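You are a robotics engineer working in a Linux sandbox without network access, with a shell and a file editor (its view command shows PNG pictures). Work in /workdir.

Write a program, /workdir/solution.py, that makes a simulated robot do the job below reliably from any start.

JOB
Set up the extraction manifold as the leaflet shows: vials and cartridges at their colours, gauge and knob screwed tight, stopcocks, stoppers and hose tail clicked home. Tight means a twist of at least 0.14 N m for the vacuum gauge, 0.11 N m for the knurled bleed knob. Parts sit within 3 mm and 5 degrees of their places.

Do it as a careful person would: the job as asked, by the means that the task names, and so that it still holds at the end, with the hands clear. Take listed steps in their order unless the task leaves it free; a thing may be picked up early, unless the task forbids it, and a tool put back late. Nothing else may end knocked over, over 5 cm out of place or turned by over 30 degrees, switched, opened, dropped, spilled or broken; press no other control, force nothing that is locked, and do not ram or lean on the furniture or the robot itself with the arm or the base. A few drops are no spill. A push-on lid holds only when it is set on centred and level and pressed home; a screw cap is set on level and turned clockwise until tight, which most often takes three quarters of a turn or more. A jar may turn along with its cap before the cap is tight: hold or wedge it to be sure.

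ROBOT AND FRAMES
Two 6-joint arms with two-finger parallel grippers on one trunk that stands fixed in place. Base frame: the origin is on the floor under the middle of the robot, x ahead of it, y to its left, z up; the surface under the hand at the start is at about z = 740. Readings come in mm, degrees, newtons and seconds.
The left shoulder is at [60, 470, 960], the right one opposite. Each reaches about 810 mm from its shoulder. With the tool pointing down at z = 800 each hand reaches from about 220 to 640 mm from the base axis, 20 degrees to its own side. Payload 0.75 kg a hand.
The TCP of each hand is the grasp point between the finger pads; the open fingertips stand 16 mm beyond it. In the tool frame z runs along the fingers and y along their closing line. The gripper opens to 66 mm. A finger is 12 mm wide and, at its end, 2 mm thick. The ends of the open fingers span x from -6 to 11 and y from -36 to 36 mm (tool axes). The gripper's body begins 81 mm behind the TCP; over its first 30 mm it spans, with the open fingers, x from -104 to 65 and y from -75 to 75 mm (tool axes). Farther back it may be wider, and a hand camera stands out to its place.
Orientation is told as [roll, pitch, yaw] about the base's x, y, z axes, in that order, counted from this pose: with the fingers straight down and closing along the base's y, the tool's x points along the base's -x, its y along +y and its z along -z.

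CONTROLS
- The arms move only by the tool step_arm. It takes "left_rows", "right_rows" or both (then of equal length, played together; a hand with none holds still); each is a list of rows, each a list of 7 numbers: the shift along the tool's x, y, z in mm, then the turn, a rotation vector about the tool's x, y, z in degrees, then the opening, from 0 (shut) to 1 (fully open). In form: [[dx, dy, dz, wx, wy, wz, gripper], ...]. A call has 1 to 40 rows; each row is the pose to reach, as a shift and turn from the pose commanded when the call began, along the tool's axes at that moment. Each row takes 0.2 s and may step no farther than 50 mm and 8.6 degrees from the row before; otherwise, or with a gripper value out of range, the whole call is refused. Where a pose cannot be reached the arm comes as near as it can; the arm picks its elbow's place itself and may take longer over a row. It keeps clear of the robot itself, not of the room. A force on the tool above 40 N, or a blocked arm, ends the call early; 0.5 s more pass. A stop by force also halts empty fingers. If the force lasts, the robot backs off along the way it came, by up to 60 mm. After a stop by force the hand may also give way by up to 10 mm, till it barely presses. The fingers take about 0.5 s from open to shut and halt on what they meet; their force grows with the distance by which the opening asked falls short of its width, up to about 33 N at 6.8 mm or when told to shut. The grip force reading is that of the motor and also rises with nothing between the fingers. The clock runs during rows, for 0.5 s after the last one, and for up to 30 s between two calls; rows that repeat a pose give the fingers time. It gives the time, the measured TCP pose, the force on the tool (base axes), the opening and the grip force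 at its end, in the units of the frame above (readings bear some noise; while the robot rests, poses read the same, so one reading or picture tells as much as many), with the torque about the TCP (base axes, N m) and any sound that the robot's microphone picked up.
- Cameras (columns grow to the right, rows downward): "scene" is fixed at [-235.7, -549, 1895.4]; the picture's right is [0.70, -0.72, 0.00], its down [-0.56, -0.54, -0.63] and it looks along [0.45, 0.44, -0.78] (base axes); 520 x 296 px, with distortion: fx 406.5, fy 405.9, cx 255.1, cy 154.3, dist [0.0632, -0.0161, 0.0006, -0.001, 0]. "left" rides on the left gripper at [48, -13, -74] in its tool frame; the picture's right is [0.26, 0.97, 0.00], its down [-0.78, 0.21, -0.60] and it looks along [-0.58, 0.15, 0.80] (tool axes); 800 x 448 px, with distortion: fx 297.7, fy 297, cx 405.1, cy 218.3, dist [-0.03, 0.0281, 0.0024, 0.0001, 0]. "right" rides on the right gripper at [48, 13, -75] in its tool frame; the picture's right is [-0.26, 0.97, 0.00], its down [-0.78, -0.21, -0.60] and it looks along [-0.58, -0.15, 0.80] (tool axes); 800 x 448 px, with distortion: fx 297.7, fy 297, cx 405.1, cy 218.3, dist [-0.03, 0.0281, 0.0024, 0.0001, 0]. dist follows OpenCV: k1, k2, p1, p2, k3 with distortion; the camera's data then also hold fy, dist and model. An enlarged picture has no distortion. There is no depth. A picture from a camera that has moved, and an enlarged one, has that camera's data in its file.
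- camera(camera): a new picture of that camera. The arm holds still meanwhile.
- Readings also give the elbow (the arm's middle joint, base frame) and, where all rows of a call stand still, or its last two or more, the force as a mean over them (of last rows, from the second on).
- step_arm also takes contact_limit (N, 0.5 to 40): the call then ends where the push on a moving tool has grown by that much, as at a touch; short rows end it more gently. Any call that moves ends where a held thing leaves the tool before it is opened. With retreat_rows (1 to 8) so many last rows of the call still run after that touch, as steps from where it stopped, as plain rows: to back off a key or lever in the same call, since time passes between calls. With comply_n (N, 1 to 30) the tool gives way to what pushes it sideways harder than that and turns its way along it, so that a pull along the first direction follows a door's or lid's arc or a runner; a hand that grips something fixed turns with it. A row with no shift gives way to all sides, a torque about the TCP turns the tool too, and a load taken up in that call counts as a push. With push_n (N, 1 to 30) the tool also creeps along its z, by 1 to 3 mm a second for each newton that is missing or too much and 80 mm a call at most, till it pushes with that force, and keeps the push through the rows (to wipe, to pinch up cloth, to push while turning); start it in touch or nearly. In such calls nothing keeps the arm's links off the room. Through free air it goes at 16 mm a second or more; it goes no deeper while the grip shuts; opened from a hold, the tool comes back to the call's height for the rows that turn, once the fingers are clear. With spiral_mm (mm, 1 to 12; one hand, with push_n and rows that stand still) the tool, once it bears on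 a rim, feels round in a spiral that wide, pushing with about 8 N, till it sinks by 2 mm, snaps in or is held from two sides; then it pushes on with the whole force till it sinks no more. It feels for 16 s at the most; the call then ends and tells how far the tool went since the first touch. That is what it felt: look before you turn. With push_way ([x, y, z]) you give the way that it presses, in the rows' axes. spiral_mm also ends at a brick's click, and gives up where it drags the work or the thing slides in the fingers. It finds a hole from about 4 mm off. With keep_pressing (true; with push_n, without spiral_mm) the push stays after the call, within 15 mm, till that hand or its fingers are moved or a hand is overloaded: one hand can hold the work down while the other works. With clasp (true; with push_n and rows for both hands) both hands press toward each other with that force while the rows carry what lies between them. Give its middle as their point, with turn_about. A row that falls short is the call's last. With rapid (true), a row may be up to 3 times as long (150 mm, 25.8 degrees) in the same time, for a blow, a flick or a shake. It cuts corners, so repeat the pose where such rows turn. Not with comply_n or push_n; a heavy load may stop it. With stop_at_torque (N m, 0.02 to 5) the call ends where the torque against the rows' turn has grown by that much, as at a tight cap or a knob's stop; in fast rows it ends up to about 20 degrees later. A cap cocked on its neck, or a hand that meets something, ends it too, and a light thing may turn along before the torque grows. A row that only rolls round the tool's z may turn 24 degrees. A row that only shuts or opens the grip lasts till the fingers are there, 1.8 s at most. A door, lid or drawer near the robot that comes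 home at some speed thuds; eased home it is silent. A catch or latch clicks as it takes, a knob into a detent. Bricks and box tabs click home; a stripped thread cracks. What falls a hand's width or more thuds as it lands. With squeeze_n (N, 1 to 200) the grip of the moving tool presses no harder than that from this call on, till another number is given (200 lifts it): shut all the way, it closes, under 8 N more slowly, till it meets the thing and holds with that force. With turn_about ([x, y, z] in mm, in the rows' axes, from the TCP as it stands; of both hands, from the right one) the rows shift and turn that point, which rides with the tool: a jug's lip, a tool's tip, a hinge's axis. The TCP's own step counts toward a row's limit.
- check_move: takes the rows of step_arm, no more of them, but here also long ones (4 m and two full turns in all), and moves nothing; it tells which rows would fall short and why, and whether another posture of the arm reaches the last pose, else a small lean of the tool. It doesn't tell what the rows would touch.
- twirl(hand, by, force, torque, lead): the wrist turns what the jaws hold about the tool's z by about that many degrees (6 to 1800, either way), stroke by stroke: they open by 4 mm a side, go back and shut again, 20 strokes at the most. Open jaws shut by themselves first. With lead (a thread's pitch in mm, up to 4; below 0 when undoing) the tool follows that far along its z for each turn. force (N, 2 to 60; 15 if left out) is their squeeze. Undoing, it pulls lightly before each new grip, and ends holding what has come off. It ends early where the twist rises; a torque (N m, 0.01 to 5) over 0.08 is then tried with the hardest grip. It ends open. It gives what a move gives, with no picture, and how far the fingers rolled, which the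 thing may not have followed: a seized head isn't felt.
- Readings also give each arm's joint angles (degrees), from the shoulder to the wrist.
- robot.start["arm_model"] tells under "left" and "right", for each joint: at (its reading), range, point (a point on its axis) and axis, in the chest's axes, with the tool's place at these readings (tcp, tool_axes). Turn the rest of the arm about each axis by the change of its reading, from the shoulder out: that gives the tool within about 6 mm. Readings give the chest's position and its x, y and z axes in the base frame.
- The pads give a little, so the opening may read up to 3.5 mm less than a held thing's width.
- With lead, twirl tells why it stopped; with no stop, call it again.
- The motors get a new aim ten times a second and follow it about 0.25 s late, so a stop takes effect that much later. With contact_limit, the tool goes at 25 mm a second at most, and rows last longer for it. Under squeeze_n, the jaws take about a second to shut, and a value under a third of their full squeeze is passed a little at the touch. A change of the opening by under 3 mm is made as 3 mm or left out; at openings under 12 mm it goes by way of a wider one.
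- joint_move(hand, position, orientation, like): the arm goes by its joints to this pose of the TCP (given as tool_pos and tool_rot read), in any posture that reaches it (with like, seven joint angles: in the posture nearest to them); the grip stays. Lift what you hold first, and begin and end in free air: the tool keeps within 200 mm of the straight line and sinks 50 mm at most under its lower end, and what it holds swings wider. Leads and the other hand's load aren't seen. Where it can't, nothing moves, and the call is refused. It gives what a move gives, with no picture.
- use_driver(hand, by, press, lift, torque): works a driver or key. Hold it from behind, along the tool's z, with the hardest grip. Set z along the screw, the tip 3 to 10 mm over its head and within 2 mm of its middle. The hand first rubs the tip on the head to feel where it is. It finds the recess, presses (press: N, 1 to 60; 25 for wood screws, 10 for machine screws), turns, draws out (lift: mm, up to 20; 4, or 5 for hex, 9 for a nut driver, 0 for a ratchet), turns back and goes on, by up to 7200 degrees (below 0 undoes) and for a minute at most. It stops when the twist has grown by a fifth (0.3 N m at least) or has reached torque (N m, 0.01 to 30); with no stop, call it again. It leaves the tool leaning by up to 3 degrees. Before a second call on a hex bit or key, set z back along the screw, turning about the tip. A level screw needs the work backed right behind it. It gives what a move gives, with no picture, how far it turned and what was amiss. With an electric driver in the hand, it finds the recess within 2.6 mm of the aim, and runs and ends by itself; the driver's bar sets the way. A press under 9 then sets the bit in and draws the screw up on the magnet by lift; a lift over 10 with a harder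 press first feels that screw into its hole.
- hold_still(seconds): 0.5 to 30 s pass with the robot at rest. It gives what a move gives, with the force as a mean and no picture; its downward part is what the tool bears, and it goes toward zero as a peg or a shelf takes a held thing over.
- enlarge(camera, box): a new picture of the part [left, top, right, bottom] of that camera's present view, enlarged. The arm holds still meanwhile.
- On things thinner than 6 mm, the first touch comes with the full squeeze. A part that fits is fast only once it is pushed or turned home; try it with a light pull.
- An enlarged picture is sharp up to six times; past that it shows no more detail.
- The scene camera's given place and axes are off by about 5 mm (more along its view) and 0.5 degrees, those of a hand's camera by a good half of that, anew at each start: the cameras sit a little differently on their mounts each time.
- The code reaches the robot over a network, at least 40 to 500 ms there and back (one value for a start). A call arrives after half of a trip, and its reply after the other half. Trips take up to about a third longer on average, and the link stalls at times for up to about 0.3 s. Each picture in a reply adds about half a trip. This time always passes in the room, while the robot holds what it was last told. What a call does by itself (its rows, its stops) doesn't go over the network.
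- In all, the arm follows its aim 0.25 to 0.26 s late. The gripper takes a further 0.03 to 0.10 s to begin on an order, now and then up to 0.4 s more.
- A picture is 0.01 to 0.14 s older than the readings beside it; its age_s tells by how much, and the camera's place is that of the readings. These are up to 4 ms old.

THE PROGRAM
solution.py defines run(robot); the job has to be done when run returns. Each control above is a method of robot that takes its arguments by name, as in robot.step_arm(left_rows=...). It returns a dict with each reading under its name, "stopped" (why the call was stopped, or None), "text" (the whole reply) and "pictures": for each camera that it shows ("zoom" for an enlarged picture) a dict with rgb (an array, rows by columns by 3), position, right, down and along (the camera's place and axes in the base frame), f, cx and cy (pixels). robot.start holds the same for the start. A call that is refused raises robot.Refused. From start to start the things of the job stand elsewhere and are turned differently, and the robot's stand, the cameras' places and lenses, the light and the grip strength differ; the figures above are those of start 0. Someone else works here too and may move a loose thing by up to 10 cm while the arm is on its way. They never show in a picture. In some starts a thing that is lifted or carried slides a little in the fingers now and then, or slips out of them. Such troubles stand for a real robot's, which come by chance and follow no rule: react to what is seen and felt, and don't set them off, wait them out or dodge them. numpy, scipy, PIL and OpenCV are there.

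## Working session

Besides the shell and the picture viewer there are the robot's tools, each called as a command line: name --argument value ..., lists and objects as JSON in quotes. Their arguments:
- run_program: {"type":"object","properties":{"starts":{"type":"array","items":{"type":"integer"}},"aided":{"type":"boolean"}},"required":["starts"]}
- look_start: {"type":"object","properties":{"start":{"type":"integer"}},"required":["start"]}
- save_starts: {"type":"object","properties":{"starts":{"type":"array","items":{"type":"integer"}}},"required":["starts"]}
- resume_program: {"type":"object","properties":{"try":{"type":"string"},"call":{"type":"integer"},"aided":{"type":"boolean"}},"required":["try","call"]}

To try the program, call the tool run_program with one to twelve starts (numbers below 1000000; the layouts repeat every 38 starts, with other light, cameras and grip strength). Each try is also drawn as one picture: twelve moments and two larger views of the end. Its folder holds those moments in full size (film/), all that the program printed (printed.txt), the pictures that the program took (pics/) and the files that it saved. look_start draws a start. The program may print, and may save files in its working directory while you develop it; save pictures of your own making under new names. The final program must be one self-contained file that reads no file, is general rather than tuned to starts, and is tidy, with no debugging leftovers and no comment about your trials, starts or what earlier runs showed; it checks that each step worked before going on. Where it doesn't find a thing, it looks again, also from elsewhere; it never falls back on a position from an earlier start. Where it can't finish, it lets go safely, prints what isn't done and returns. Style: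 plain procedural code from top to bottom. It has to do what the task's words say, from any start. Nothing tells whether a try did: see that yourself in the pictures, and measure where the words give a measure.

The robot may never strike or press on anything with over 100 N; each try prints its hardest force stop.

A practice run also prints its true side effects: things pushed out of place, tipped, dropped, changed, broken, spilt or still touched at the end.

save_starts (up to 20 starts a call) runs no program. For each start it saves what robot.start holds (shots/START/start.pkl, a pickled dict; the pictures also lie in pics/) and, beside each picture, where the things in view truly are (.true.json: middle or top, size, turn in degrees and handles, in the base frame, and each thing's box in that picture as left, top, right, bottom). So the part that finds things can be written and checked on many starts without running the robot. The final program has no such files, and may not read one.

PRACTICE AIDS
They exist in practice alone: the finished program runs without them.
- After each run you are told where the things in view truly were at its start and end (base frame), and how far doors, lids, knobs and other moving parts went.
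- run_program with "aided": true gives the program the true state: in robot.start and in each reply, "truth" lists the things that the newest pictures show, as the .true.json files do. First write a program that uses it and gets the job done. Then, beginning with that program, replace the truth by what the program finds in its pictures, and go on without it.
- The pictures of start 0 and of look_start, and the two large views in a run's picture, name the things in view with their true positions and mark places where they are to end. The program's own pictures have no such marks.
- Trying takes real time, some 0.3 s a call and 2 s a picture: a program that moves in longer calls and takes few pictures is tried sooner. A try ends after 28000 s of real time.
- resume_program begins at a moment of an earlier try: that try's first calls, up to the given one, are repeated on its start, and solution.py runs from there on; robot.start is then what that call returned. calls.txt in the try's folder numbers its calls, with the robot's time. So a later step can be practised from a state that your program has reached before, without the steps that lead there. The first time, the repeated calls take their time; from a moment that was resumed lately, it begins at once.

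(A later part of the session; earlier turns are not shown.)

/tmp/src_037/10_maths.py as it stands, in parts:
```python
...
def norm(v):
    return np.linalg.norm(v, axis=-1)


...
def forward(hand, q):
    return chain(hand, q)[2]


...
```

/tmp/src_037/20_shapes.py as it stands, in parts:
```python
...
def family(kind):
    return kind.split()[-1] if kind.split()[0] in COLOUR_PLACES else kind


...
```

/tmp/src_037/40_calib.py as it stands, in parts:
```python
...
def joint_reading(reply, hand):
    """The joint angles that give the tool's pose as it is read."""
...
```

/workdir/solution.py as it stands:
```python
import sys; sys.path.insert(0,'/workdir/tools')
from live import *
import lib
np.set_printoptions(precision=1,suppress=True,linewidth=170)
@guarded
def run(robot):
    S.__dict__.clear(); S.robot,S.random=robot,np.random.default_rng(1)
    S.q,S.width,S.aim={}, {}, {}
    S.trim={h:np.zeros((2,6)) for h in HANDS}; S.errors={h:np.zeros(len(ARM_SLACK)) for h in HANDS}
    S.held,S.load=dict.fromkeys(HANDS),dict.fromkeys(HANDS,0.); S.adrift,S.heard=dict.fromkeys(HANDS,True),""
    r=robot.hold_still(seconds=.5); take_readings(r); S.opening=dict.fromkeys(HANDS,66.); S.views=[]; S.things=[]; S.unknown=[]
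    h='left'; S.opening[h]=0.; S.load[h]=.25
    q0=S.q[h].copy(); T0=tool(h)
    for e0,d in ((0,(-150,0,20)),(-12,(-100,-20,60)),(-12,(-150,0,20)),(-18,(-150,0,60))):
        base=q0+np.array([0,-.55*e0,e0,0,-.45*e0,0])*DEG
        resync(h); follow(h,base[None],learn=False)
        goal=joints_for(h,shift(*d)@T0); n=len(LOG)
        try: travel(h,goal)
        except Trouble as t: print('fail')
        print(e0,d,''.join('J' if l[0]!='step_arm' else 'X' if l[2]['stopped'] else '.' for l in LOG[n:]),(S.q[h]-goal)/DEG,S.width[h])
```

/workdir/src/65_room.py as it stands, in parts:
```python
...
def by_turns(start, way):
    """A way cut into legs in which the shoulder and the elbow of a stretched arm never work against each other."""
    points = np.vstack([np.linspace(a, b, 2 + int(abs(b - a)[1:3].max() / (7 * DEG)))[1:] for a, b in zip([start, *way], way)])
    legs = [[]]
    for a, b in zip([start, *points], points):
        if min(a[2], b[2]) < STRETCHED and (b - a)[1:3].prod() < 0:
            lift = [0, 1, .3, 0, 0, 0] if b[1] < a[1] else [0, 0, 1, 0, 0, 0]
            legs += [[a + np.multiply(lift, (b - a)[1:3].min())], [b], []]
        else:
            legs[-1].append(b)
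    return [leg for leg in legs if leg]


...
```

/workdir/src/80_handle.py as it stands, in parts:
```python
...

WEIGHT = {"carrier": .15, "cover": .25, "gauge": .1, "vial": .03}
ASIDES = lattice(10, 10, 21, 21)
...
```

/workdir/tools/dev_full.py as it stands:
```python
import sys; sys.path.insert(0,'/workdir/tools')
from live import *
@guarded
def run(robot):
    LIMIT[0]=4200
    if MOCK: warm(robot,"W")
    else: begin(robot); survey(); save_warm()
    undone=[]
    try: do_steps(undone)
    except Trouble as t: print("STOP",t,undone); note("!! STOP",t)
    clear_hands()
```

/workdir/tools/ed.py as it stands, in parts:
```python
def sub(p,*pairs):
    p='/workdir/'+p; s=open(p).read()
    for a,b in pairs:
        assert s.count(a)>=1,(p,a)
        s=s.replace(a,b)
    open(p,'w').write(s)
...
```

```bash
cd /workdir; python - <<'E'
import sys; sys.path.insert(0,'tools')
from ed import *
sub('src/65_room.py',('''            lift = [0, 1, .3, 0, 0, 0] if b[1] < a[1] else [0, 0, 1, 0, 0, 0]
            legs += [[a + np.multiply(lift, (b - a)[1:3].min())], [b], []]
''','''            lifting = np.arange(6) == 1 + (b - a)[1:3].argmin()
            legs += [[np.where(lifting, b, a)], [b], []]
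'''),('"""A way cut into legs in which the shoulder and the elbow of a stretched arm never work against each other."""',
'"""A way cut into legs in which the shoulder and the elbow of a stretched arm move by turns, the one that lifts first."""'))
E
cat > /tmp/t9.py <<'E'
import sys; sys.path.insert(0,'/workdir/tools')
from lib import *
import glob,collections
np.set_printoptions(precision=1,suppress=True,linewidth=170)
R=collections.defaultdict(list)
for d in sorted(glob.glob('runs/03[67]_start*')):
    D=pickle.load(open(d+'/log.pkl','rb')); L=D['log']
    for v in D['views']:
        r=next(L[j][2] for j in range(v['call']-1,-1,-1) if 'left_contact_force' in L[j][2] and L[j][0]=='step_arm')
        h=v['hand']; q=joint_reading(r,h)
        R[family(v['held'][0]) if v['held'] else None].append((r[h+'_contact_force'][2],q[2]/DEG,norm((forward(h,q)[:3,3]-SHOULDER[h])[:2])))
for k,a in R.items():
    a=np.array(a); print(k,len(a),np.percentile(a[:,0],[25,50,75]),'elbow',np.percentile(a[:,1],[0,2,10,50]),'reach',np.percentile(a[:,2],[50,90,98,100]))
E
python /tmp/t9.py
```

```text
None 4029 [-2.2 -1.2 -0.1] elbow [14.2 35.1 51.2 80.8] reach [475.1 600.  661.8 722.4]
hose tail 172 [-2.6 -1.9 -1.2] elbow [47.4 49.1 60.3 93.4] reach [467.8 591.5 618.5 721.3]
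knob 76 [-2.5 -2.2 -1.5] elbow [41.1 42.  51.5 71.7] reach [509.3 679.9 711.  712.4]
gauge 158 [-3.1 -2.5 -2. ] elbow [48.3 49.  56.8 89.6] reach [460.  587.5 721.4 732.4]
carrier 150 [-3.7 -2.4  2.5] elbow [47.7 52.  60.9 89.6] reach [447.4 526.7 538.9 540.6]
vial 284 [-2.5 -1.6 -0.7] elbow [52.3 54.2 60.6 95.6] reach [431.  542.1 572.5 602.8]
cover 90 [-4.3 -1.1  2.2] elbow [47.9 49.1 55.2 79.8] reach [480.  548.5 585.6 622.4]
stopper 149 [-2.5 -1.5 -0.8] elbow [38.6 39.2 50.9 73.8] reach [491.9 663.1 731.8 748.4]
stopcock 530 [-2.2 -1.4 -0.6] elbow [27.5 39.2 48.9 82.5] reach [481.9 649.3 721.2 739.7]
cartridge 458 [-2.1 -1.4 -0.2] elbow [29.7 32.3 38.  68.9] reach [558.7 720.9 741.8 749.6]
```

```bash
cd /workdir; sed -i 's/"cover": .25, "gauge"/"cover": .3, "gauge"/' src/80_handle.py; cp tools/dev_full.py solution.py; (timeout 500 python tools/mock.py 135 > /tmp/m1.txt 2>&1 &); timeout 500 python tools/mock.py 131 > /tmp/m2.txt 2>&1; sleep 15; tail -4 /tmp/m1.txt /tmp/m2.txt | cut -c1-250
```

```text
tail: option used in invalid context -- 4
```

```bash
cd /workdir; for f in /tmp/m1.txt /tmp/m2.txt; do tail -n 4 $f | cut -c1-250; done; pgrep -fa mock.py
```

```text
  File "/workdir/tools/mock.py", line 7, in __init__
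    s.start=pickle.load(open(f'/workdir/shots/{n}/start.pkl','rb')); s.t=0; s.n=0
                        ~~~~^^^^^^^^^^^^^^^^^^^^^^^^^^^^^^^^^^^^^^
FileNotFoundError: [Errno 2] No such file or directory: '/workdir/shots/135/start.pkl'
  File "/workdir/tools/mock.py", line 7, in __init__
    s.start=pickle.load(open(f'/workdir/shots/{n}/start.pkl','rb')); s.t=0; s.n=0
                        ~~~~^^^^^^^^^^^^^^^^^^^^^^^^^^^^^^^^^^^^^^
FileNotFoundError: [Errno 2] No such file or directory: '/workdir/shots/131/start.pkl'
```

```bash
cd /workdir; (timeout 400 python tools/mock.py 21 > /tmp/m1.txt 2>&1 &); timeout 400 python tools/mock.py 6 > /tmp/m2.txt 2>&1; sleep 10; for f in /tmp/m1.txt /tmp/m2.txt; do tail -n 4 $f | cut -c1-250; done; pgrep -fa mock.py
```

```text
cpu 151 calls 1080 MB 219
mock time 2239
cpu 145 calls 959 MB 191
mock time 1971
```

run_program --starts '[192,196,199,200,201,206,208,209,211,212,214,215]'

```text
start 192: the program ran to its end; ended at 2856 s after 1259 calls; force stops 0; side effects: none; picture: runs/044_start192/film.png
truly, at the start (base frame, mm): glass manifold chamber middle [484.0, 82.0, 797.0], turned -112.0 degrees; vial carrier middle [285.0, 332.0, 788.0], turned -98.0 degrees; manifold cover middle [630.0, 462.0, 772.0], turned 167.0 degrees; red collection vial middle [518.0, 335.0, 786.0], turned -68.0 degrees; red extraction cartridge middle [608.0, -142.0, 782.0], turned -15.0 degrees; yellow collection vial middle [444.0, 568.0, 786.0], turned 79.0 degrees; yellow extraction cartridge middle [534.0, -410.0, 782.0], turned 90.0 degrees; green collection vial middle [424.0, 349.0, 786.0], turned -74.0 degrees; green extraction cartridge middle [552.0, -137.0, 782.0], turned -115.0 degrees; blue collection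 vial middle [409.0, 438.0, 786.0], turned 78.0 degrees; blue extraction cartridge middle [584.0, -193.0, 782.0], turned -150.0 degrees; stopcock middle [398.0, -153.0, 745.0], turned 91.0 degrees; stopcock middle [441.0, -233.0, 769.0], turned -90.0 degrees; stopcock middle [441.0, -277.0, 769.0], turned -90.0 degrees; stopcock middle [445.0, -423.0, 745.0], turned 163.0 degrees; port stopper middle [385.0, -189.0, 763.0], turned -90.0 degrees
truly, at the end (base frame, mm): glass manifold chamber middle [448.0, 93.0, 797.0], turned -121.0 degrees; vial carrier middle [476.0, 141.0, 796.0], turned -121.0 degrees; manifold cover middle [476.0, 139.0, 863.0], turned -121.0 degrees; red extraction cartridge middle [519.0, 211.0, 942.0], turned 142.0 degrees; yellow extraction cartridge middle [496.0, 174.0, 942.0], turned -69.0 degrees; green extraction cartridge middle [455.0, 105.0, 942.0], turned 8.0 degrees; blue extraction cartridge middle [433.0, 67.0, 942.0], turned -174.0 degrees; stopcock middle [515.0, 214.0, 890.0], turned -122.0 degrees; stopcock middle [493.0, 176.0, 890.0], turned -122.0 degrees; port stopper middle [475.0, 68.0, 884.0], turned 76.0 degrees; vacuum gauge middle [407.0, -30.0, 799.0], turned -9.0 degrees; knurled bleed knob middle [365.0, 17.0, 792.0], turned 101.0 degrees; hose tail middle [341.0, -23.0, 799.0], turned -84.0 degrees
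cpu 247 calls 1259 MB 294

start 196: the program ran to its end; ended at 2174 s after 1082 calls; force stops 0; side effects: none; picture: runs/044_start196/film.png
truly, at the start (base frame, mm): glass manifold chamber middle [451.0, 72.0, 797.0], turned 153.0 degrees; vial carrier middle [280.0, 450.0, 788.0], turned -81.0 degrees; manifold cover middle [612.0, 487.0, 772.0], turned -143.0 degrees; red collection vial middle [407.0, 364.0, 786.0], turned 168.0 degrees; red extraction cartridge middle [445.0, -240.0, 790.0], turned -68.0 degrees; yellow collection vial middle [448.0, 539.0, 786.0], turned -137.0 degrees; green collection vial middle [431.0, 262.0, 786.0], turned -50.0 degrees; green extraction cartridge middle [564.0, -171.0, 782.0], turned 76.0 degrees; blue collection vial middle [378.0, 444.0, 786.0], turned -86.0 degrees; blue extraction cartridge middle [462.0, -281.0, 790.0], turned -68.0 degrees; stopcock middle [468.0, -114.0, 745.0], turned 11.0 degrees; stopcock middle [386.0, -264.0, 769.0], turned -68.0 degrees; stopcock middle [402.0, -305.0, 769.0], turned -68.0 degrees; stopcock middle [396.0, -404.0, 745.0], turned -157.0 degrees; vacuum gauge middle [319.0, -369.0, 776.0], turned -68.0 degrees; knurled bleed knob middle [291.0, -310.0, 770.0], turned 104.0 degrees
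truly, at the end (base frame, mm): glass manifold chamber middle [430.0, 98.0, 797.0], turned 156.0 degrees; vial carrier middle [478.0, 78.0, 796.0], turned 156.0 degrees; manifold cover middle [480.0, 75.0, 863.0], turned 156.0 degrees; red extraction cartridge middle [557.0, 42.0, 942.0], turned 77.0 degrees; yellow extraction cartridge middle [517.0, 59.0, 942.0], turned 65.0 degrees; green extraction cartridge middle [443.0, 91.0, 942.0], turned 143.0 degrees; blue extraction cartridge middle [403.0, 109.0, 942.0], turned 52.0 degrees; stopcock middle [405.0, 113.0, 890.0], turned 156.0 degrees; stopcock middle [558.0, 45.0, 890.0], turned 158.0 degrees; stopcock middle [518.0, 63.0, 890.0], turned 157.0 degrees; stopcock middle [445.0, 95.0, 890.0], turned 156.0 degrees; port stopper middle [409.0, 67.0, 884.0], turned 60.0 degrees; port stopper middle [522.0, 17.0, 884.0], turned 57.0 degrees; vacuum gauge middle [303.0, 124.0, 799.0], turned 149.0 degrees; knurled bleed knob middle [344.0, 171.0, 792.0], turned 35.0 degrees; hose tail middle [302.0, 190.0, 799.0], turned -150.0 degrees
cpu 197 calls 1082 MB 296

start 199: the program ran to its end; ended at 2327 s after 1190 calls; force stops 0; side effects: none; picture: runs/044_start199/film.png
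truly, at the start (base frame, mm): glass manifold chamber middle [461.0, 196.0, 797.0], turned -90.0 degrees; vial carrier middle [295.0, 417.0, 788.0], turned -106.0 degrees; manifold cover middle [580.0, 586.0, 772.0], turned 160.0 degrees; red collection vial middle [515.0, 449.0, 786.0], turned -121.0 degrees; red extraction cartridge middle [450.0, -97.0, 790.0], turned -91.0 degrees; yellow collection vial middle [353.0, 703.0, 786.0], turned -10.0 degrees; yellow extraction cartridge middle [696.0, -145.0, 782.0], turned -170.0 degrees; green collection vial middle [447.0, 443.0, 786.0], turned -148.0 degrees; green extraction cartridge middle [544.0, -70.0, 782.0], turned -158.0 degrees; blue collection vial middle [408.0, 514.0, 786.0], turned 119.0 degrees; blue extraction cartridge middle [449.0, -141.0, 790.0], turned -91.0 degrees; stopcock middle [386.0, -52.0, 769.0], turned -91.0 degrees; stopcock middle [386.0, -96.0, 769.0], turned -91.0 degrees; stopcock middle [385.0, -140.0, 769.0], turned -91.0 degrees; stopcock middle [553.0, -229.0, 745.0], turned 135.0 degrees; port stopper middle [330.0, -51.0, 763.0], turned -91.0 degrees
truly, at the end (base frame, mm): glass manifold chamber middle [461.0, 195.0, 797.0], turned -90.0 degrees; vial carrier middle [461.0, 250.0, 796.0], turned -90.0 degrees; manifold cover middle [461.0, 250.0, 863.0], turned -91.0 degrees; red collection vial middle [459.0, 333.0, 798.0], turned -113.0 degrees; red extraction cartridge middle [463.0, 334.0, 942.0], turned -159.0 degrees; yellow extraction cartridge middle [462.0, 289.0, 942.0], turned 86.0 degrees; green extraction cartridge middle [460.0, 210.0, 942.0], turned 10.0 degrees; blue extraction cartridge middle [460.0, 165.0, 942.0], turned -30.0 degrees; stopcock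 middle [457.0, 210.0, 890.0], turned -91.0 degrees; stopcock middle [458.0, 289.0, 890.0], turned -89.0 degrees; stopcock middle [456.0, 166.0, 890.0], turned -94.0 degrees; stopcock middle [458.0, 334.0, 890.0], turned -91.0 degrees; port stopper middle [498.0, 311.0, 884.0], turned 162.0 degrees; port stopper middle [496.0, 187.0, 884.0], turned -60.0 degrees; vacuum gauge middle [488.0, 69.0, 799.0], turned -93.0 degrees
cpu 187 calls 1190 MB 285

start 200: the program ran to its end; ended at 2262 s after 1134 calls; force stops 0; side effects: none; picture: runs/044_start200/film.png
truly, at the start (base frame, mm): glass manifold chamber middle [402.0, 251.0, 797.0], turned -157.0 degrees; vial carrier middle [248.0, 608.0, 788.0], turned -89.0 degrees; manifold cover middle [530.0, 637.0, 772.0], turned 91.0 degrees; red collection vial middle [422.0, 461.0, 786.0], turned 11.0 degrees; red extraction cartridge middle [408.0, -27.0, 790.0], turned -102.0 degrees; yellow collection vial middle [354.0, 729.0, 786.0], turned 36.0 degrees; yellow extraction cartridge middle [589.0, -133.0, 782.0], turned -115.0 degrees; green collection vial middle [241.0, 429.0, 786.0], turned -117.0 degrees; green extraction cartridge middle [552.0, -56.0, 782.0], turned -116.0 degrees; blue collection vial middle [379.0, 624.0, 786.0], turned -141.0 degrees; blue extraction cartridge middle [399.0, -70.0, 790.0], turned -102.0 degrees; stopcock middle [360.0, 78.0, 745.0], turned 94.0 degrees; stopcock middle [345.0, -14.0, 769.0], turned -102.0 degrees; stopcock middle [336.0, -57.0, 769.0], turned -102.0 degrees; stopcock middle [483.0, -68.0, 745.0], turned -8.0 degrees; port stopper middle [299.0, 41.0, 763.0], turned -102.0 degrees
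truly, at the end (base frame, mm): glass manifold chamber middle [402.0, 251.0, 797.0], turned -157.0 degrees; vial carrier middle [454.0, 271.0, 796.0], turned -157.0 degrees; manifold cover middle [453.0, 272.0, 863.0], turned -157.0 degrees; red extraction cartridge middle [530.0, 304.0, 942.0], turned -28.0 degrees; yellow extraction cartridge middle [490.0, 287.0, 942.0], turned -83.0 degrees; green extraction cartridge middle [416.0, 257.0, 942.0], turned -16.0 degrees; blue collection vial middle [376.0, 238.0, 798.0], turned 92.0 degrees; blue extraction cartridge middle [375.0, 240.0, 942.0], turned -19.0 degrees; stopcock middle [414.0, 260.0, 890.0], turned -158.0 degrees; stopcock middle [529.0, 308.0, 890.0], turned -158.0 degrees; stopcock middle [488.0, 291.0, 890.0], turned -158.0 degrees; stopcock middle [374.0, 244.0, 890.0], turned -160.0 degrees; port stopper middle [524.0, 263.0, 884.0], turned 144.0 degrees; port stopper middle [409.0, 215.0, 884.0], turned 97.0 degrees; vacuum gauge middle [296.0, 177.0, 799.0], turned -125.0 degrees; knurled bleed knob middle [290.0, 239.0, 792.0], turned -22.0 degrees
cpu 235 calls 1134 MB 295

start 201: the program ran to its end; ended at 2331 s after 1138 calls; force stops 0; side effects: none; picture: runs/044_start201/film.png
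truly, at the start (base frame, mm): glass manifold chamber middle [380.0, 199.0, 797.0], turned 2.0 degrees; vial carrier middle [257.0, 486.0, 788.0], turned -96.0 degrees; manifold cover middle [613.0, 596.0, 772.0], turned -16.0 degrees; red collection vial middle [405.0, 538.0, 786.0], turned -57.0 degrees; red extraction cartridge middle [552.0, -85.0, 782.0], turned -158.0 degrees; yellow collection vial middle [391.0, 721.0, 786.0], turned -104.0 degrees; yellow extraction cartridge middle [608.0, -221.0, 782.0], turned 172.0 degrees; green collection vial middle [484.0, 408.0, 786.0], turned -101.0 degrees; green extraction cartridge middle [367.0, 82.0, 782.0], turned -122.0 degrees; blue collection vial middle [399.0, 618.0, 786.0], turned 87.0 degrees; blue extraction cartridge middle [512.0, -191.0, 752.0], turned 90.0 degrees; stopcock middle [505.0, 15.0, 745.0], turned -25.0 degrees; stopcock middle [349.0, -125.0, 769.0], turned -85.0 degrees; stopcock middle [353.0, -168.0, 769.0], turned -85.0 degrees; stopcock middle [356.0, -212.0, 769.0], turned -85.0 degrees; port stopper middle [364.0, 13.0, 746.0], turned -17.0 degrees
truly, at the end (base frame, mm): glass manifold chamber middle [378.0, 205.0, 797.0], turned 4.0 degrees; vial carrier middle [326.0, 200.0, 796.0], turned 4.0 degrees; manifold cover middle [323.0, 202.0, 863.0], turned 4.0 degrees; red collection vial middle [241.0, 195.0, 798.0], turned -173.0 degrees; red extraction cartridge middle [239.0, 196.0, 942.0], turned -164.0 degrees; yellow collection vial middle [287.0, 198.0, 798.0], turned 157.0 degrees; yellow extraction cartridge middle [283.0, 199.0, 942.0], turned -177.0 degrees; green collection vial middle [366.0, 202.0, 798.0], turned 176.0 degrees; green extraction cartridge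 middle [363.0, 205.0, 942.0], turned -177.0 degrees; blue extraction cartridge middle [407.0, 208.0, 942.0], turned -17.0 degrees; stopcock middle [240.0, 192.0, 890.0], turned 5.0 degrees; stopcock middle [407.0, 204.0, 890.0], turned 4.0 degrees; stopcock middle [284.0, 195.0, 890.0], turned 6.0 degrees; stopcock middle [363.0, 201.0, 890.0], turned 5.0 degrees; port stopper middle [259.0, 234.0, 884.0], turned 58.0 degrees; port stopper middle [382.0, 242.0, 884.0], turned -158.0 degrees
cpu 214 calls 1138 MB 291

start 206: the program ran to its end; ended at 2913 s after 1308 calls; force stops 0; side effects: none; picture: runs/044_start206/film.png
truly, at the start (base frame, mm): glass manifold chamber middle [391.0, 131.0, 797.0], turned -167.0 degrees; vial carrier middle [250.0, 460.0, 788.0], turned -90.0 degrees; manifold cover middle [507.0, 522.0, 772.0], turned -67.0 degrees; red collection vial middle [364.0, 317.0, 786.0], turned -91.0 degrees; red extraction cartridge middle [619.0, -71.0, 782.0], turned -39.0 degrees; yellow collection vial middle [248.0, 615.0, 786.0], turned 100.0 degrees; yellow extraction cartridge middle [532.0, -339.0, 782.0], turned -140.0 degrees; green collection vial middle [358.0, 367.0, 786.0], turned 175.0 degrees; green extraction cartridge middle [514.0, -50.0, 782.0], turned 147.0 degrees; blue collection vial middle [340.0, 540.0, 786.0], turned 104.0 degrees; blue extraction cartridge middle [515.0, -168.0, 782.0], turned 16.0 degrees; stopcock middle [498.0, -105.0, 745.0], turned -75.0 degrees; stopcock middle [391.0, -183.0, 769.0], turned -90.0 degrees; stopcock middle [391.0, -227.0, 769.0], turned -90.0 degrees; stopcock middle [342.0, -341.0, 745.0], turned -131.0 degrees; port stopper middle [335.0,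 -139.0, 763.0], turned -90.0 degrees
truly, at the end (base frame, mm): glass manifold chamber middle [389.0, 132.0, 797.0], turned -168.0 degrees; vial carrier middle [443.0, 143.0, 796.0], turned -167.0 degrees; manifold cover middle [441.0, 143.0, 863.0], turned -168.0 degrees; red extraction cartridge middle [619.0, -71.0, 782.0], turned -39.0 degrees; yellow extraction cartridge middle [532.0, -339.0, 782.0], turned -140.0 degrees; green extraction cartridge middle [514.0, -50.0, 782.0], turned 147.0 degrees; blue extraction cartridge middle [515.0, -168.0, 782.0], turned 16.0 degrees; stopcock middle [374.0, 125.0, 878.0], turned 47.0 degrees; stopcock middle [522.0, 165.0, 890.0], turned -169.0 degrees; stopcock middle [480.0, 156.0, 890.0], turned -168.0 degrees; stopcock middle [401.0, 138.0, 890.0], turned -167.0 degrees; port stopper middle [510.0, 121.0, 884.0], turned -62.0 degrees; port stopper middle [388.0, 95.0, 884.0], turned 43.0 degrees; vacuum gauge middle [272.0, 78.0, 799.0], turned 173.0 degrees; knurled bleed knob middle [277.0, 141.0, 792.0], turned 25.0 degrees; hose tail middle [232.0, 131.0, 799.0], turned -40.0 degrees
STOP no stopcock is to be found ['stopcock', 'red cartridge', 'yellow cartridge', 'green cartridge', 'blue cartridge']
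cpu 221 calls 1308 MB 283

start 208: the program ran to its end; ended at 2913 s after 1395 calls; force stops 0; side effects: none; picture: runs/044_start208/film.png
truly, at the start (base frame, mm): glass manifold chamber middle [435.0, 104.0, 797.0], turned 62.0 degrees; vial carrier middle [282.0, 451.0, 788.0], turned -80.0 degrees; manifold cover middle [608.0, 513.0, 772.0], turned 76.0 degrees; red collection vial middle [488.0, 378.0, 786.0], turned -37.0 degrees; red extraction cartridge middle [505.0, -233.0, 790.0], turned -90.0 degrees; yellow collection vial middle [450.0, 580.0, 786.0], turned -111.0 degrees; yellow extraction cartridge middle [535.0, -397.0, 752.0], turned -144.0 degrees; green collection vial middle [461.0, 321.0, 786.0], turned -119.0 degrees; green extraction cartridge middle [602.0, -144.0, 782.0], turned 174.0 degrees; blue collection vial middle [441.0, 528.0, 786.0], turned -108.0 degrees; blue extraction cartridge middle [581.0, -271.0, 782.0], turned 134.0 degrees; stopcock middle [473.0, -151.0, 745.0], turned -62.0 degrees; stopcock middle [441.0, -233.0, 769.0], turned -90.0 degrees; stopcock middle [441.0, -277.0, 769.0], turned -90.0 degrees; stopcock middle [501.0, -402.0, 745.0], turned 99.0 degrees; port stopper middle [385.0, -233.0, 763.0], turned -90.0 degrees
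truly, at the end (base frame, mm): glass manifold chamber middle [431.0, 107.0, 797.0], turned 65.0 degrees; vial carrier middle [407.0, 59.0, 796.0], turned 65.0 degrees; manifold cover middle [407.0, 57.0, 863.0], turned 65.0 degrees; red extraction cartridge middle [370.0, -18.0, 942.0], turned -16.0 degrees; yellow extraction cartridge middle [389.0, 21.0, 942.0], turned -88.0 degrees; green extraction cartridge middle [424.0, 93.0, 942.0], turned 157.0 degrees; blue extraction cartridge middle [442.0, 133.0, 942.0], turned -104.0 degrees; stopcock middle [446.0, 131.0, 890.0], turned 63.0 degrees; vacuum gauge middle [459.0, 233.0, 799.0], turned 39.0 degrees; knurled bleed knob middle [506.0, 191.0, 792.0], turned 99.0 degrees; hose tail middle [525.0, 232.0, 799.0], turned 145.0 degrees
cpu 358 calls 1395 MB 282

start 209: the program ran to its end; ended at 2120 s after 993 calls; force stops 0; side effects: none; picture: runs/044_start209/film.png
truly, at the start (base frame, mm): glass manifold chamber middle [440.0, 160.0, 797.0], turned -50.0 degrees; vial carrier middle [308.0, 470.0, 788.0], turned -81.0 degrees; manifold cover middle [624.0, 593.0, 772.0], turned -65.0 degrees; red collection vial middle [468.0, 404.0, 786.0], turned -114.0 degrees; red extraction cartridge middle [583.0, -80.0, 782.0], turned -129.0 degrees; yellow collection vial middle [409.0, 687.0, 786.0], turned 77.0 degrees; yellow extraction cartridge middle [515.0, -315.0, 752.0], turned -170.0 degrees; green collection vial middle [409.0, 424.0, 786.0], turned -99.0 degrees; green extraction cartridge middle [482.0, -98.0, 790.0], turned -93.0 degrees; blue collection vial middle [405.0, 552.0, 786.0], turned 25.0 degrees; blue extraction cartridge middle [580.0, -160.0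, 782.0], turned 29.0 degrees; stopcock middle [419.0, -94.0, 769.0], turned -93.0 degrees; stopcock middle [416.0, -138.0, 769.0], turned -93.0 degrees; stopcock middle [413.0, -182.0, 769.0], turned -93.0 degrees; stopcock middle [423.0, -319.0, 745.0], turned 174.0 degrees; port stopper middle [363.0, -91.0, 763.0], turned -93.0 degrees
truly, at the end (base frame, mm): glass manifold chamber middle [412.0, 169.0, 797.0], turned -65.0 degrees; vial carrier middle [389.0, 218.0, 796.0], turned -66.0 degrees; manifold cover middle [390.0, 218.0, 863.0], turned -65.0 degrees; red collection vial middle [354.0, 294.0, 798.0], turned 143.0 degrees; red extraction cartridge middle [355.0, 295.0, 942.0], turned 6.0 degrees; yellow extraction cartridge middle [373.0, 254.0, 942.0], turned 38.0 degrees; green extraction cartridge middle [407.0, 182.0, 942.0], turned -107.0 degrees; blue extraction cartridge middle [425.0, 142.0, 942.0], turned -20.0 degrees; stopcock middle [370.0, 253.0, 890.0], turned -66.0 degrees; stopcock middle [403.0, 180.0, 890.0], turned -64.0 degrees; stopcock middle [422.0, 140.0, 890.0], turned -66.0 degrees; stopcock middle [351.0, 293.0, 890.0], turned -66.0 degrees; port stopper middle [397.0, 289.0, 884.0], turned -168.0 degrees; port stopper middle [449.0, 177.0, 884.0], turned 169.0 degrees; vacuum gauge middle [490.0, 66.0, 799.0], turned -54.0 degrees; hose tail middle [447.0, 16.0, 799.0], turned 19.0 degrees
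cpu 230 calls 993 MB 301

start 211: the program ran to its end; ended at 2579 s after 1237 calls; force stops 2, the hardest at 40 N; side effects: none; picture: runs/044_start211/film.png
truly, at the start (base frame, mm): glass manifold chamber middle [552.0, 135.0, 797.0], turned -80.0 degrees; vial carrier middle [340.0, 420.0, 788.0], turned -94.0 degrees; manifold cover middle [736.0, 495.0, 772.0], turned 141.0 degrees; red collection vial middle [565.0, 407.0, 786.0], turned -102.0 degrees; red extraction cartridge middle [578.0, -81.0, 782.0], turned -41.0 degrees; yellow collection vial middle [556.0, 533.0, 786.0], turned -119.0 degrees; yellow extraction cartridge middle [630.0, -149.0, 782.0], turned -79.0 degrees; green collection vial middle [433.0, 303.0, 786.0], turned 59.0 degrees; green extraction cartridge middle [519.0, -78.0, 782.0], turned 95.0 degrees; blue collection vial middle [480.0, 462.0, 786.0], turned -147.0 degrees; blue extraction cartridge middle [555.0, -227.0, 790.0], turned -90.0 degrees; stopcock middle [491.0, -139.0, 769.0], turned -90.0 degrees; stopcock middle [491.0, -183.0, 769.0], turned -90.0 degrees; stopcock middle [491.0, -227.0, 769.0], turned -90.0 degrees; stopcock middle [469.0, -337.0, 745.0], turned 100.0 degrees; port stopper middle [425.0, -33.0, 746.0], turned 94.0 degrees
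truly, at the end (base frame, mm): glass manifold chamber middle [528.0, 151.0, 797.0], turned -101.0 degrees; vial carrier middle [538.0, 205.0, 796.0], turned -100.0 degrees; manifold cover middle [539.0, 203.0, 863.0], turned -101.0 degrees; red collection vial middle [553.0, 288.0, 798.0], turned -98.0 degrees; red extraction cartridge middle [554.0, 286.0, 942.0], turned 12.0 degrees; yellow collection vial middle [545.0, 243.0, 798.0], turned 157.0 degrees; yellow extraction cartridge middle [546.0, 242.0, 942.0], turned -15.0 degrees; green extraction cartridge middle [531.0, 164.0, 942.0], turned -168.0 degrees; blue extraction cartridge middle [524.0, 121.0, 942.0], turned -123.0 degrees; stopcock middle [520.0, 122.0, 890.0], turned -102.0 degrees; stopcock middle [528.0, 165.0, 890.0], turned -101.0 degrees; stopcock middle [542.0, 243.0, 890.0], turned -100.0 degrees; stopcock middle [550.0, 287.0, 890.0], turned -101.0 degrees; port stopper middle [563.0, 136.0, 884.0], turned 157.0 degrees; port stopper middle [586.0, 258.0, 884.0], turned -156.0 degrees
cpu 204 calls 1237 MB 302

start 212: the program ran to its end; ended at 2708 s after 1160 calls; force stops 0; side effects: none; picture: runs/044_start212/film.png
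truly, at the start (base frame, mm): glass manifold chamber middle [394.0, 248.0, 797.0], turned 146.0 degrees; vial carrier middle [239.0, 597.0, 788.0], turned -89.0 degrees; manifold cover middle [528.0, 648.0, 772.0], turned -22.0 degrees; red collection vial middle [378.0, 521.0, 786.0], turned -85.0 degrees; red extraction cartridge middle [572.0, -100.0, 782.0], turned 3.0 degrees; yellow collection vial middle [348.0, 677.0, 786.0], turned 125.0 degrees; yellow extraction cartridge middle [510.0, -189.0, 782.0], turned 123.0 degrees; green collection vial middle [437.0, 433.0, 786.0], turned -156.0 degrees; green extraction cartridge middle [554.0, 10.0, 782.0], turned 58.0 degrees; blue collection vial middle [329.0, 560.0, 786.0], turned 69.0 degrees; blue extraction cartridge middle [431.0, -172.0, 790.0], turned -89.0 degrees; stopcock middle [422.0, 45.0, 745.0], turned 128.0 degrees; stopcock middle [366.0, -129.0, 769.0], turned -89.0 degrees; stopcock middle [367.0, -173.0, 769.0], turned -89.0 degrees; stopcock middle [367.0, -217.0, 769.0], turned -89.0 degrees; port stopper middle [361.0, 50.0, 746.0], turned -44.0 degrees
truly, at the end (base frame, mm): glass manifold chamber middle [391.0, 252.0, 797.0], turned 146.0 degrees; vial carrier middle [434.0, 223.0, 796.0], turned 146.0 degrees; manifold cover middle [437.0, 222.0, 863.0], turned 146.0 degrees; red extraction cartridge middle [507.0, 175.0, 942.0], turned 170.0 degrees; yellow extraction cartridge middle [470.0, 200.0, 942.0], turned -79.0 degrees; green extraction cartridge middle [404.0, 245.0, 942.0], turned 64.0 degrees; blue extraction cartridge middle [368.0, 269.0, 942.0], turned -99.0 degrees; stopcock middle [370.0, 273.0, 890.0], turned 145.0 degrees; stopcock middle [406.0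, 248.0, 890.0], turned 147.0 degrees; stopcock middle [473.0, 203.0, 890.0], turned 145.0 degrees; stopcock middle [509.0, 178.0, 890.0], turned 146.0 degrees; port stopper middle [366.0, 227.0, 884.0], turned -70.0 degrees; port stopper middle [468.0, 158.0, 884.0], turned 57.0 degrees; vacuum gauge middle [271.0, 300.0, 799.0], turned 160.0 degrees; knurled bleed knob middle [320.0, 339.0, 792.0], turned -40.0 degrees; hose tail middle [282.0, 365.0, 799.0], turned 78.0 degrees
cpu 194 calls 1160 MB 284

start 214: the program ran to its end; ended at 3109 s after 1316 calls; force stops 1, the hardest at 40 N; side effects: none; picture: runs/044_start214/film.png
truly, at the start (base frame, mm): glass manifold chamber middle [479.0, 91.0, 797.0], turned -90.0 degrees; vial carrier middle [284.0, 386.0, 788.0], turned -91.0 degrees; manifold cover middle [614.0, 449.0, 772.0], turned 17.0 degrees; red collection vial middle [369.0, 401.0, 786.0], turned -112.0 degrees; red extraction cartridge middle [505.0, -233.0, 790.0], turned -90.0 degrees; yellow collection vial middle [433.0, 632.0, 786.0], turned 168.0 degrees; yellow extraction cartridge middle [616.0, -269.0, 782.0], turned 159.0 degrees; green collection vial middle [409.0, 352.0, 786.0], turned -177.0 degrees; green extraction cartridge middle [604.0, -162.0, 782.0], turned -18.0 degrees; blue collection vial middle [329.0, 550.0, 786.0], turned -81.0 degrees; blue extraction cartridge middle [662.0, -210.0, 782.0], turned 55.0 degrees; stopcock middle [590.0, -5.0, 745.0], turned -134.0 degrees; stopcock middle [441.0, -233.0, 769.0], turned -90.0 degrees; stopcock middle [441.0, -277.0, 769.0], turned -90.0 degrees; stopcock middle [602.0, -365.0, 745.0], turned -31.0 degrees; port stopper middle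 [305.0, -102.0, 746.0], turned -85.0 degrees
truly, at the end (base frame, mm): glass manifold chamber middle [447.0, 107.0, 797.0], turned -113.0 degrees; vial carrier middle [469.0, 158.0, 796.0], turned -114.0 degrees; manifold cover middle [468.0, 156.0, 863.0], turned -113.0 degrees; red extraction cartridge middle [501.0, 233.0, 942.0], turned 70.0 degrees; yellow extraction cartridge middle [484.0, 193.0, 942.0], turned 88.0 degrees; green extraction cartridge middle [452.0, 119.0, 942.0], turned 62.0 degrees; stopcock middle [480.0, 194.0, 890.0], turned -113.0 degrees; stopcock middle [498.0, 235.0, 890.0], turned -114.0 degrees; knurled bleed knob middle [376.0, 20.0, 792.0], turned -50.0 degrees; hose tail middle [358.0, -22.0, 799.0], turned -107.0 degrees
cpu 262 calls 1316 MB 284

start 215: the program ran to its end; ended at 2111 s after 1047 calls; force stops 0; side effects: none; picture: runs/044_start215/film.png
truly, at the start (base frame, mm): glass manifold chamber middle [409.0, 256.0, 797.0], turned 4.0 degrees; vial carrier middle [289.0, 500.0, 788.0], turned -90.0 degrees; manifold cover middle [560.0, 525.0, 772.0], turned -70.0 degrees; red collection vial middle [385.0, 482.0, 786.0], turned -88.0 degrees; red extraction cartridge middle [655.0, -168.0, 782.0], turned 129.0 degrees; yellow collection vial middle [370.0, 653.0, 786.0], turned 149.0 degrees; yellow extraction cartridge middle [499.0, -206.0, 782.0], turned 44.0 degrees; green collection vial middle [405.0, 399.0, 786.0], turned -153.0 degrees; green extraction cartridge middle [584.0, 16.0, 752.0], turned 89.0 degrees; blue collection vial middle [370.0, 554.0, 786.0], turned -90.0 degrees; blue extraction cartridge middle [641.0, -106.0, 782.0], turned -153.0 degrees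; stopcock middle [420.0, 3.0, 769.0], turned -87.0 degrees; stopcock middle [422.0, -41.0, 769.0], turned -87.0 degrees; stopcock middle [424.0, -85.0, 769.0], turned -87.0 degrees; stopcock middle [395.0, -230.0, 745.0], turned -122.0 degrees; port stopper middle [364.0, 0.0, 763.0], turned -87.0 degrees
truly, at the end (base frame, mm): glass manifold chamber middle [405.0, 262.0, 797.0], turned 5.0 degrees; vial carrier middle [352.0, 257.0, 796.0], turned 6.0 degrees; manifold cover middle [350.0, 257.0, 863.0], turned 5.0 degrees; red collection vial middle [268.0, 248.0, 798.0], turned 178.0 degrees; red extraction cartridge middle [266.0, 250.0, 942.0], turned -133.0 degrees; yellow collection vial middle [312.0, 253.0, 798.0], turned -179.0 degrees; yellow extraction cartridge middle [311.0, 254.0, 942.0], turned 156.0 degrees; green collection vial middle [392.0, 263.0, 798.0], turned 113.0 degrees; green extraction cartridge middle [390.0, 261.0, 942.0], turned 68.0 degrees; blue collection vial middle [435.0, 267.0, 798.0], turned 1.0 degrees; blue extraction cartridge middle [434.0, 265.0, 942.0], turned -151.0 degrees; stopcock middle [311.0, 250.0, 890.0], turned 6.0 degrees; stopcock middle [390.0, 257.0, 890.0], turned 6.0 degrees; stopcock middle [434.0, 261.0, 890.0], turned 8.0 degrees; stopcock middle [267.0, 246.0, 890.0], turned 6.0 degrees; port stopper middle [285.0, 287.0, 884.0], turned -99.0 degrees
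cpu 177 calls 1047 MB 291
```

```bash
cd /workdir; for n in 192 196 199 200 201 206 208 209 211 212 214 215; do echo "== $n"; grep -E "!!|askew" runs/044_start$n/notes.txt | cut -c1-150; done
```

```text
== 192
1944 !! the stopcock sits badly in the fingers
== 196
1069 !! the carrier does not sit in its place
== 199
1317 !! the red vial does not sit in its place
== 200
311 !! the fingers missed the hose tail
1694 !! the stopcock is not where it was
== 201
818 !! the gauge needs another grip
1313 !! the left hand was stopped: stopped in row 7 (left hand): the held thing left the tool; the commanded pose is now the measured one
1778 !! the right hand was stopped: stopped in row 4 (right hand): the held thing left the tool; the commanded pose is now the measured one
1820 !! the right hand was stopped: stopped in row 4 (right hand): the held thing left the tool; the commanded pose is now the measured one
2187 !! the red cartridge is not where it was
== 206
1826 !! the right arm was stopped on its way: stopped in row 20 (right hand): the held thing left the tool; the commanded pose is now the measured one
2299 !! no stopcock is to be found
2490 !! no stopcock is to be found
2700 !! no stopcock is to be found
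2903 !! no stopcock is to be found
2903 !! STOP no stopcock is to be found
== 208
348 !! there is no grip for the knob
415 !! the hose tail sits badly in the fingers
483 !! the left hand was stopped: stopped in row 6 (left hand): the held thing left the tool; the commanded pose is now the measured one
631 !! the right hand was stopped: stopped in row 7 (right hand): the held thing left the tool; the commanded pose is now the measured one
1312 !! the left hand was stopped: stopped in row 6 (left hand): the held thing left the tool; the commanded pose is now the measured one
1352 !! the left arm was stopped on its way: stopped in row 5 (left hand): the held thing left the tool; the commanded pose is now the measured one
1409 !! the left hand was stopped: out of reach
1728 !! the carrier does not sit in its place
2006 !! the cover is not where it was
2880 !! the blue cartridge does not sit in its place
== 209
329 !! the right hand was stopped: out of reach
370 !! the right hand was stopped: out of reach
== 211
== 212
313 !! the hose tail needs another grip
908 !! the chamber is not where it was
1647 !! the stopper is not where it was
== 214
382 !! the stopcock is not where it was
1429 !! the carrier does not sit in its place
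2200 !! the stopcock needs another grip
== 215
```

```bash
cd /workdir; cat tools/nt.sh tools/brief.sh; grep -n "DONE" runs/044_start206/notes.txt | tail -5; nproc; uptime
```

```text
#!/bin/bash
awk -v a=$2 -v b=$3 '$1>=a && $1<=b' /workdir/runs/$1/notes.txt | sed 's/  */ /g; s/\[ /[/g; s/; the commanded pose is now the measured one//' | cut -c1-${4:-150}
#!/bin/bash
# brief.sh RUN_startN [extra grep pattern]: the main events
grep -e '!!' -e DONE -e 'stopped in' -e 'left the tool' -e 'heard: [^s]' -e '   missed' -e ' plan ' -e '^[0-9]* stroke' -e '^[0-9]* tamp' -e Error ${2:+-e "$2"} /workdir/runs/$1/notes.txt | grep -v 'raise Run' | sed 's/; the commanded pose is now the measured one//; s/stopped in row [0-9]* ([a-z]* hand)://; s/step_arm//; s/ height / h/; s/ grip [0-9.]* take [0-9.]*//; s/direct [0-9.inf]*//; s/ False//; s/array//; s/\.00//; s/  */ /g' | cut -c1-${W:-135} | awk '/^[0-9]* missed/{m=m" "$3; next} {if(m)printf " missed"m";"; m=""; k=$0; sub(/^[0-9]* /,"",k); if(k==last){printf "*"; next}; last=k; if($2=="DONE")print " -> "$1; else printf " %s;",$0} END{print ""}'
394:1406 DONE stopper
413:1451 DONE stopper
461:1545 DONE stopcock
516:1670 DONE stopcock
559:1772 DONE stopcock
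2
 08:27:40 up 20:53,  0 users,  load average: 0.09, 0.11, 0.28
```

```bash
cd /workdir; tools/nt.sh 044_start206 1790 2300 170 | head -60; cat src/72_parts.py
```

```text
1790 handle 5.00 1.37 0.34
1790 inspect stopcock [493. -107. 747.] [('lying', 0.91), ('lying', 0.88), ('lying', 0.51)]
1790 seen stopcock lying 0.91 [493. -106. 748.] 90
1790 off stopcock [-104.84 250.31 -123.81 118.74 19.81 119.64]
1790 no grip stopcock inf 0.74
1790 plan stopcock right tilt 70 height 25.10 grip 2.95 take 8.09 total 16.20 direct 16.20 False
1803 handle 5.00 0.67 0.33
1803 refit stopcock 0.91 0.91 206 [-0.23 -0.06 -0.3 ] [-0.16 0.15 0. ] [0.96 0.28 -0. 747.36]
1808 arrive [0.5 -1.5 -1.61]
1810 arrive [0.33 -0.45 -1.45]
1811 closed 10.40 of 12.00 11.80
1813 closed 10.10 of 12.00 30.20
1815 handle 5.00 0.42 0.28
1815 grip stopcock 0 0.93 138 [0.07 -0.03 0.03] [0.09 1.9 -0.24]
1815 turn 4.48
1826 >> 835 step_arm stopped in row 20 (right hand): the held thing left the tool
1826 !! the right arm was stopped on its way: stopped in row 20 (right hand): the held thing left the tool
1844 plate cover 0.88 [169] [-0.68 0.56 -0.7 0.09 -0.48 -0.43] sd [0.16 0.26 0.41 0.15]
1851 handle -10.00 0.04 0.73
1851 inspect stopcock [358. 114. 926.] [('lying', 0.21)]
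1894 inspect stopcock [375. 101. 875.] []
1902 inspect stopcock [467. 100. 875.] []
2101 inspect stopcock [391. 80. 875.] [('lying', 0.43), ('lying', 0.38)]
2109 inspect stopcock [442. 118. 876.] []
2238 inspect stopcock [479. -258. 765.] []
2299 !! no stopcock is to be found


# ------------------------------------------------------------------ keeping track of the parts

SEARCH_ORDER = ["gauge", "knob", "cartridge", "vial", "stopcock", "stopper", "hose tail"]
ZONES = {"left": [(330, 260), (500, 300), (480, 520), (300, 720), (480, 740)],
         "right": [(300, -60), (470, 0), (620, -60), (620, -270), (460, -330), (290, -310)]}


def parked(hand):
    return norm(tool(hand)[:3, 3] - PARKING[hand]) < 40


def activate(hand):
    """Gets the other arm out of the way."""
    if not parked(OTHER[hand]):
        park(OTHER[hand])


def nearest_hand(point):
    """The hand that is at work, if it can look at the point closely; else the nearer one."""
    distance = {h: norm((point - SHOULDER[h])[:2]) + 90 * parked(h) for h in HANDS}
    return min(HANDS, key=distance.get)


def overlook(hand, spots, distances=(300, 380)):
    activate(hand)
    views = []
    for spot in spots:
        view = view_point(hand, np.array([*spot, TABLE + 30]), distances, 1.8, [v.sight for v in views[-2:]], 55, S.things, 42)
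        views += [view] if view else []
    return views


def close_views(point, count=2, zoom=3.5, but=(), distances=(170, 240), best=25):
    first = nearest_hand(point)
    for hand in (first, OTHER[first]):
        activate(hand)
        views = []
        for _ in range(count):
            view = view_point(hand, point, distances, zoom, [v.sight for v in views], 62, but, best)
            views += [view] if view else []
        if views:
            return views
    return []


def find_leaflet(views):
    """Puts the leaflet's stand among the things to keep clear of."""
    probes = [(stuff, weight, z + TABLE, points) for stuff, weight, z, points in PATTERNS["leaflet"]]
    fits = []
    for x, y, yaw, _ in vote(views, probes, np.array([[560, -300], [880, 560.]]), 5, np.arange(-130, -49, 3) * DEG, 3, 40):
        T = level(x, y, TABLE + 132.3, yaw) @ pose(LEAFLET_LEAN)
        fits.append(fit_shape(views, [camera_of(v) for v in views], SHAPES["leaflet"], T, spread(T, [25, 25, 2], [1, 1, 5]), (30, 16, 8, 4, 3), 3))
    best = max(fits, key=lambda f: f.share * f.counts.sum() ** .3)
    note("leaflet", best.share, best.counts, best.T[:3, 3], best.T[:3, 2])
    if best.share > .4:
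        S.things.append(new_thing("leaflet"))
        S.things[-1].T = best.T
    return best.share > .4


def table_top(views):
    """A map of the bench, in cells of 4 mm, that tells where the table's top is."""
    looks = (layer_map(views, "table", TABLE, BENCH[0], 4, (175, 378))[0] > .5).astype(np.uint8)
    _, labels, areas, _ = cv2.connectedComponentsWithStats(cv2.morphologyEx(looks, cv2.MORPH_OPEN, np.ones((5, 5), np.uint8)))
    large = (areas[labels, 4] > 600) & (labels > 0)
    return cv2.fillConvexPoly(0 * looks, cv2.convexHull(cv2.findNonZero(large.astype(np.uint8))), 1)


def take_fit(thing, fit):
    thing.T, thing.mode, thing.handle_seen = fit.T, fit.mode, getattr(fit, "handle_seen", False)
    note("seen", thing.kind, fit.mode and fit.mode.name, fit.rating, middle_of(thing).round(), round(angle_between(fit.T[:3, 2], EZ) / DEG))


def inspect(kind, point, everywhere, thing=None):
    """The fit of a part to close views of a place, or None if it isn't there; thing is the part as it was last known."""
    tall, but = HEIGHT[kind] > 50, [thing] * bool(thing)
    views = close_views(point, 2, 2.2 if tall else 3.5, but, best=52 if tall and point[2] > TABLE + 35 else 30)
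    if not views:
        return None
    fits = seek_part(kind, views, point[:2] + [[-36], [36]], but, everywhere, 2)
    if thing:
        fit = fit_part(kind, thing.T, [masked(v, things_before(v, thing)) for v in views], (5, 5, 3), (5, 5, 15))
        fit.mode, fit.rating = thing.mode, fit.rating + .02
        fits = sorted(fits + [fit], key=lambda f: -f.rating)
    if fits and .36 < fits[0].rating < .6:
        fit = fit_part(kind, fits[0].T, views, (3, 3, 1), (3, 3, 8), False)
        fit.mode = fits[0].mode
        fits[0] = fit if fit.rating > .6 else fits[0]
    note("  inspect", kind, point.round(), [(f.mode and f.mode.name, round(float(f.rating), 2)) for f in fits[:3]])
    return fits[0] if fits and fits[0].rating > .48 else None


def missing():
    kinds = sorted(RESTS, key=lambda kind: SEARCH_ORDER.index(family(kind)))
    return [kind for kind in kinds if len(known(kind)) < PART_COUNTS[kind]]


def collect_parts(views, region, sure, everywhere=False):
    """Adds the missing parts that the views show; fits that are rated under sure get a close look."""
    maps, doubtful = {}, []

    def vacant(fit):
        middle = apply(fit.T, [0, 0, HEIGHT[fit.kind] / 2])
        return fit.kind in missing() and not any(within(t, middle[:2], 3) for t in S.things if t.kind in RESTS)

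    def add(fit, kind):
        S.things.append(new_thing(kind))
        take_fit(S.things[-1], fit)

    for kind in missing():
        for fit in seek_part(kind, views, region, everywhere=everywhere, tries=4 + PART_COUNTS[kind], maps=maps):
            fit.kind = kind
            if fit.rating > sure and vacant(fit):
                add(fit, kind)
            elif fit.rating > .17:
                doubtful.append(fit)
    tried = []
    for fit in sorted(doubtful, key=lambda f: -f.rating):
        point = apply(fit.T, [0, 0, HEIGHT[fit.kind] / 2])
        earlier = [p for kind, p in tried if kind == fit.kind]
        if vacant(fit) and len(earlier) < 2 + PART_COUNTS[fit.kind] and all(norm(p - point) > 25 for p in earlier):
            tried.append((fit.kind, point))
            closer = inspect(fit.kind, point, everywhere)
            if closer:
                add(closer, fit.kind)


def search(near=None):
    """Looks for the missing parts: first near a place, then all over the bench."""
    for attempt in range(0 if near is not None else 2, 5):
        if not missing():
            return
        if attempt < 2:
            size = 130 + 110 * attempt
            spots = near[:2] + CIRCLE[S.random.integers(9)::12 - 3 * attempt] * size * .5
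            views, region = overlook(nearest_hand(near), spots, (260, 340)), np.clip(near[:2] + [[-size], [size]], *BENCH)
        else:
            views = [v for h in HANDS for v in overlook(h, ZONES[h] + S.random.normal(0, 35, (len(ZONES[h]), 2)), (260, 340))]
            region = BENCH
        collect_parts(views, region, .7, near is not None and attempt != 2)


def survey():
    """Finds all things, and learns on the way where the hands and cameras truly are."""
    find_plates()
    far_views = []
    for hand, count in (("left", 12), ("right", 10)):
        activate(hand)
        calibrate_arm(hand, count)
        S.views += overlook(hand, ZONES[hand])
        for y in (110 * SIDE[hand], 280 * SIDE[hand]):
            far_views.append(view_point(hand, np.array([700., 170 + y, 880]), (380, 480), 1, steepest=75, but=S.unknown))
    link_arms()
    S.calibrated = True
    recalibrate()
    link_arms()
    if find_leaflet([v for v in far_views if v]):
        S.unknown[0].shape.pop()
    S.unknown[0].shape[0] = block(700, 2000, 0, TABLE + 95, (540, 0))
    S.table_top = table_top(S.views)
    collect_parts(S.views, BENCH, .66)
    S.views = []
    search()
    S.unknown[0].shape.pop(0)
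    S.unknown = [t for t in S.unknown if t.shape]
```

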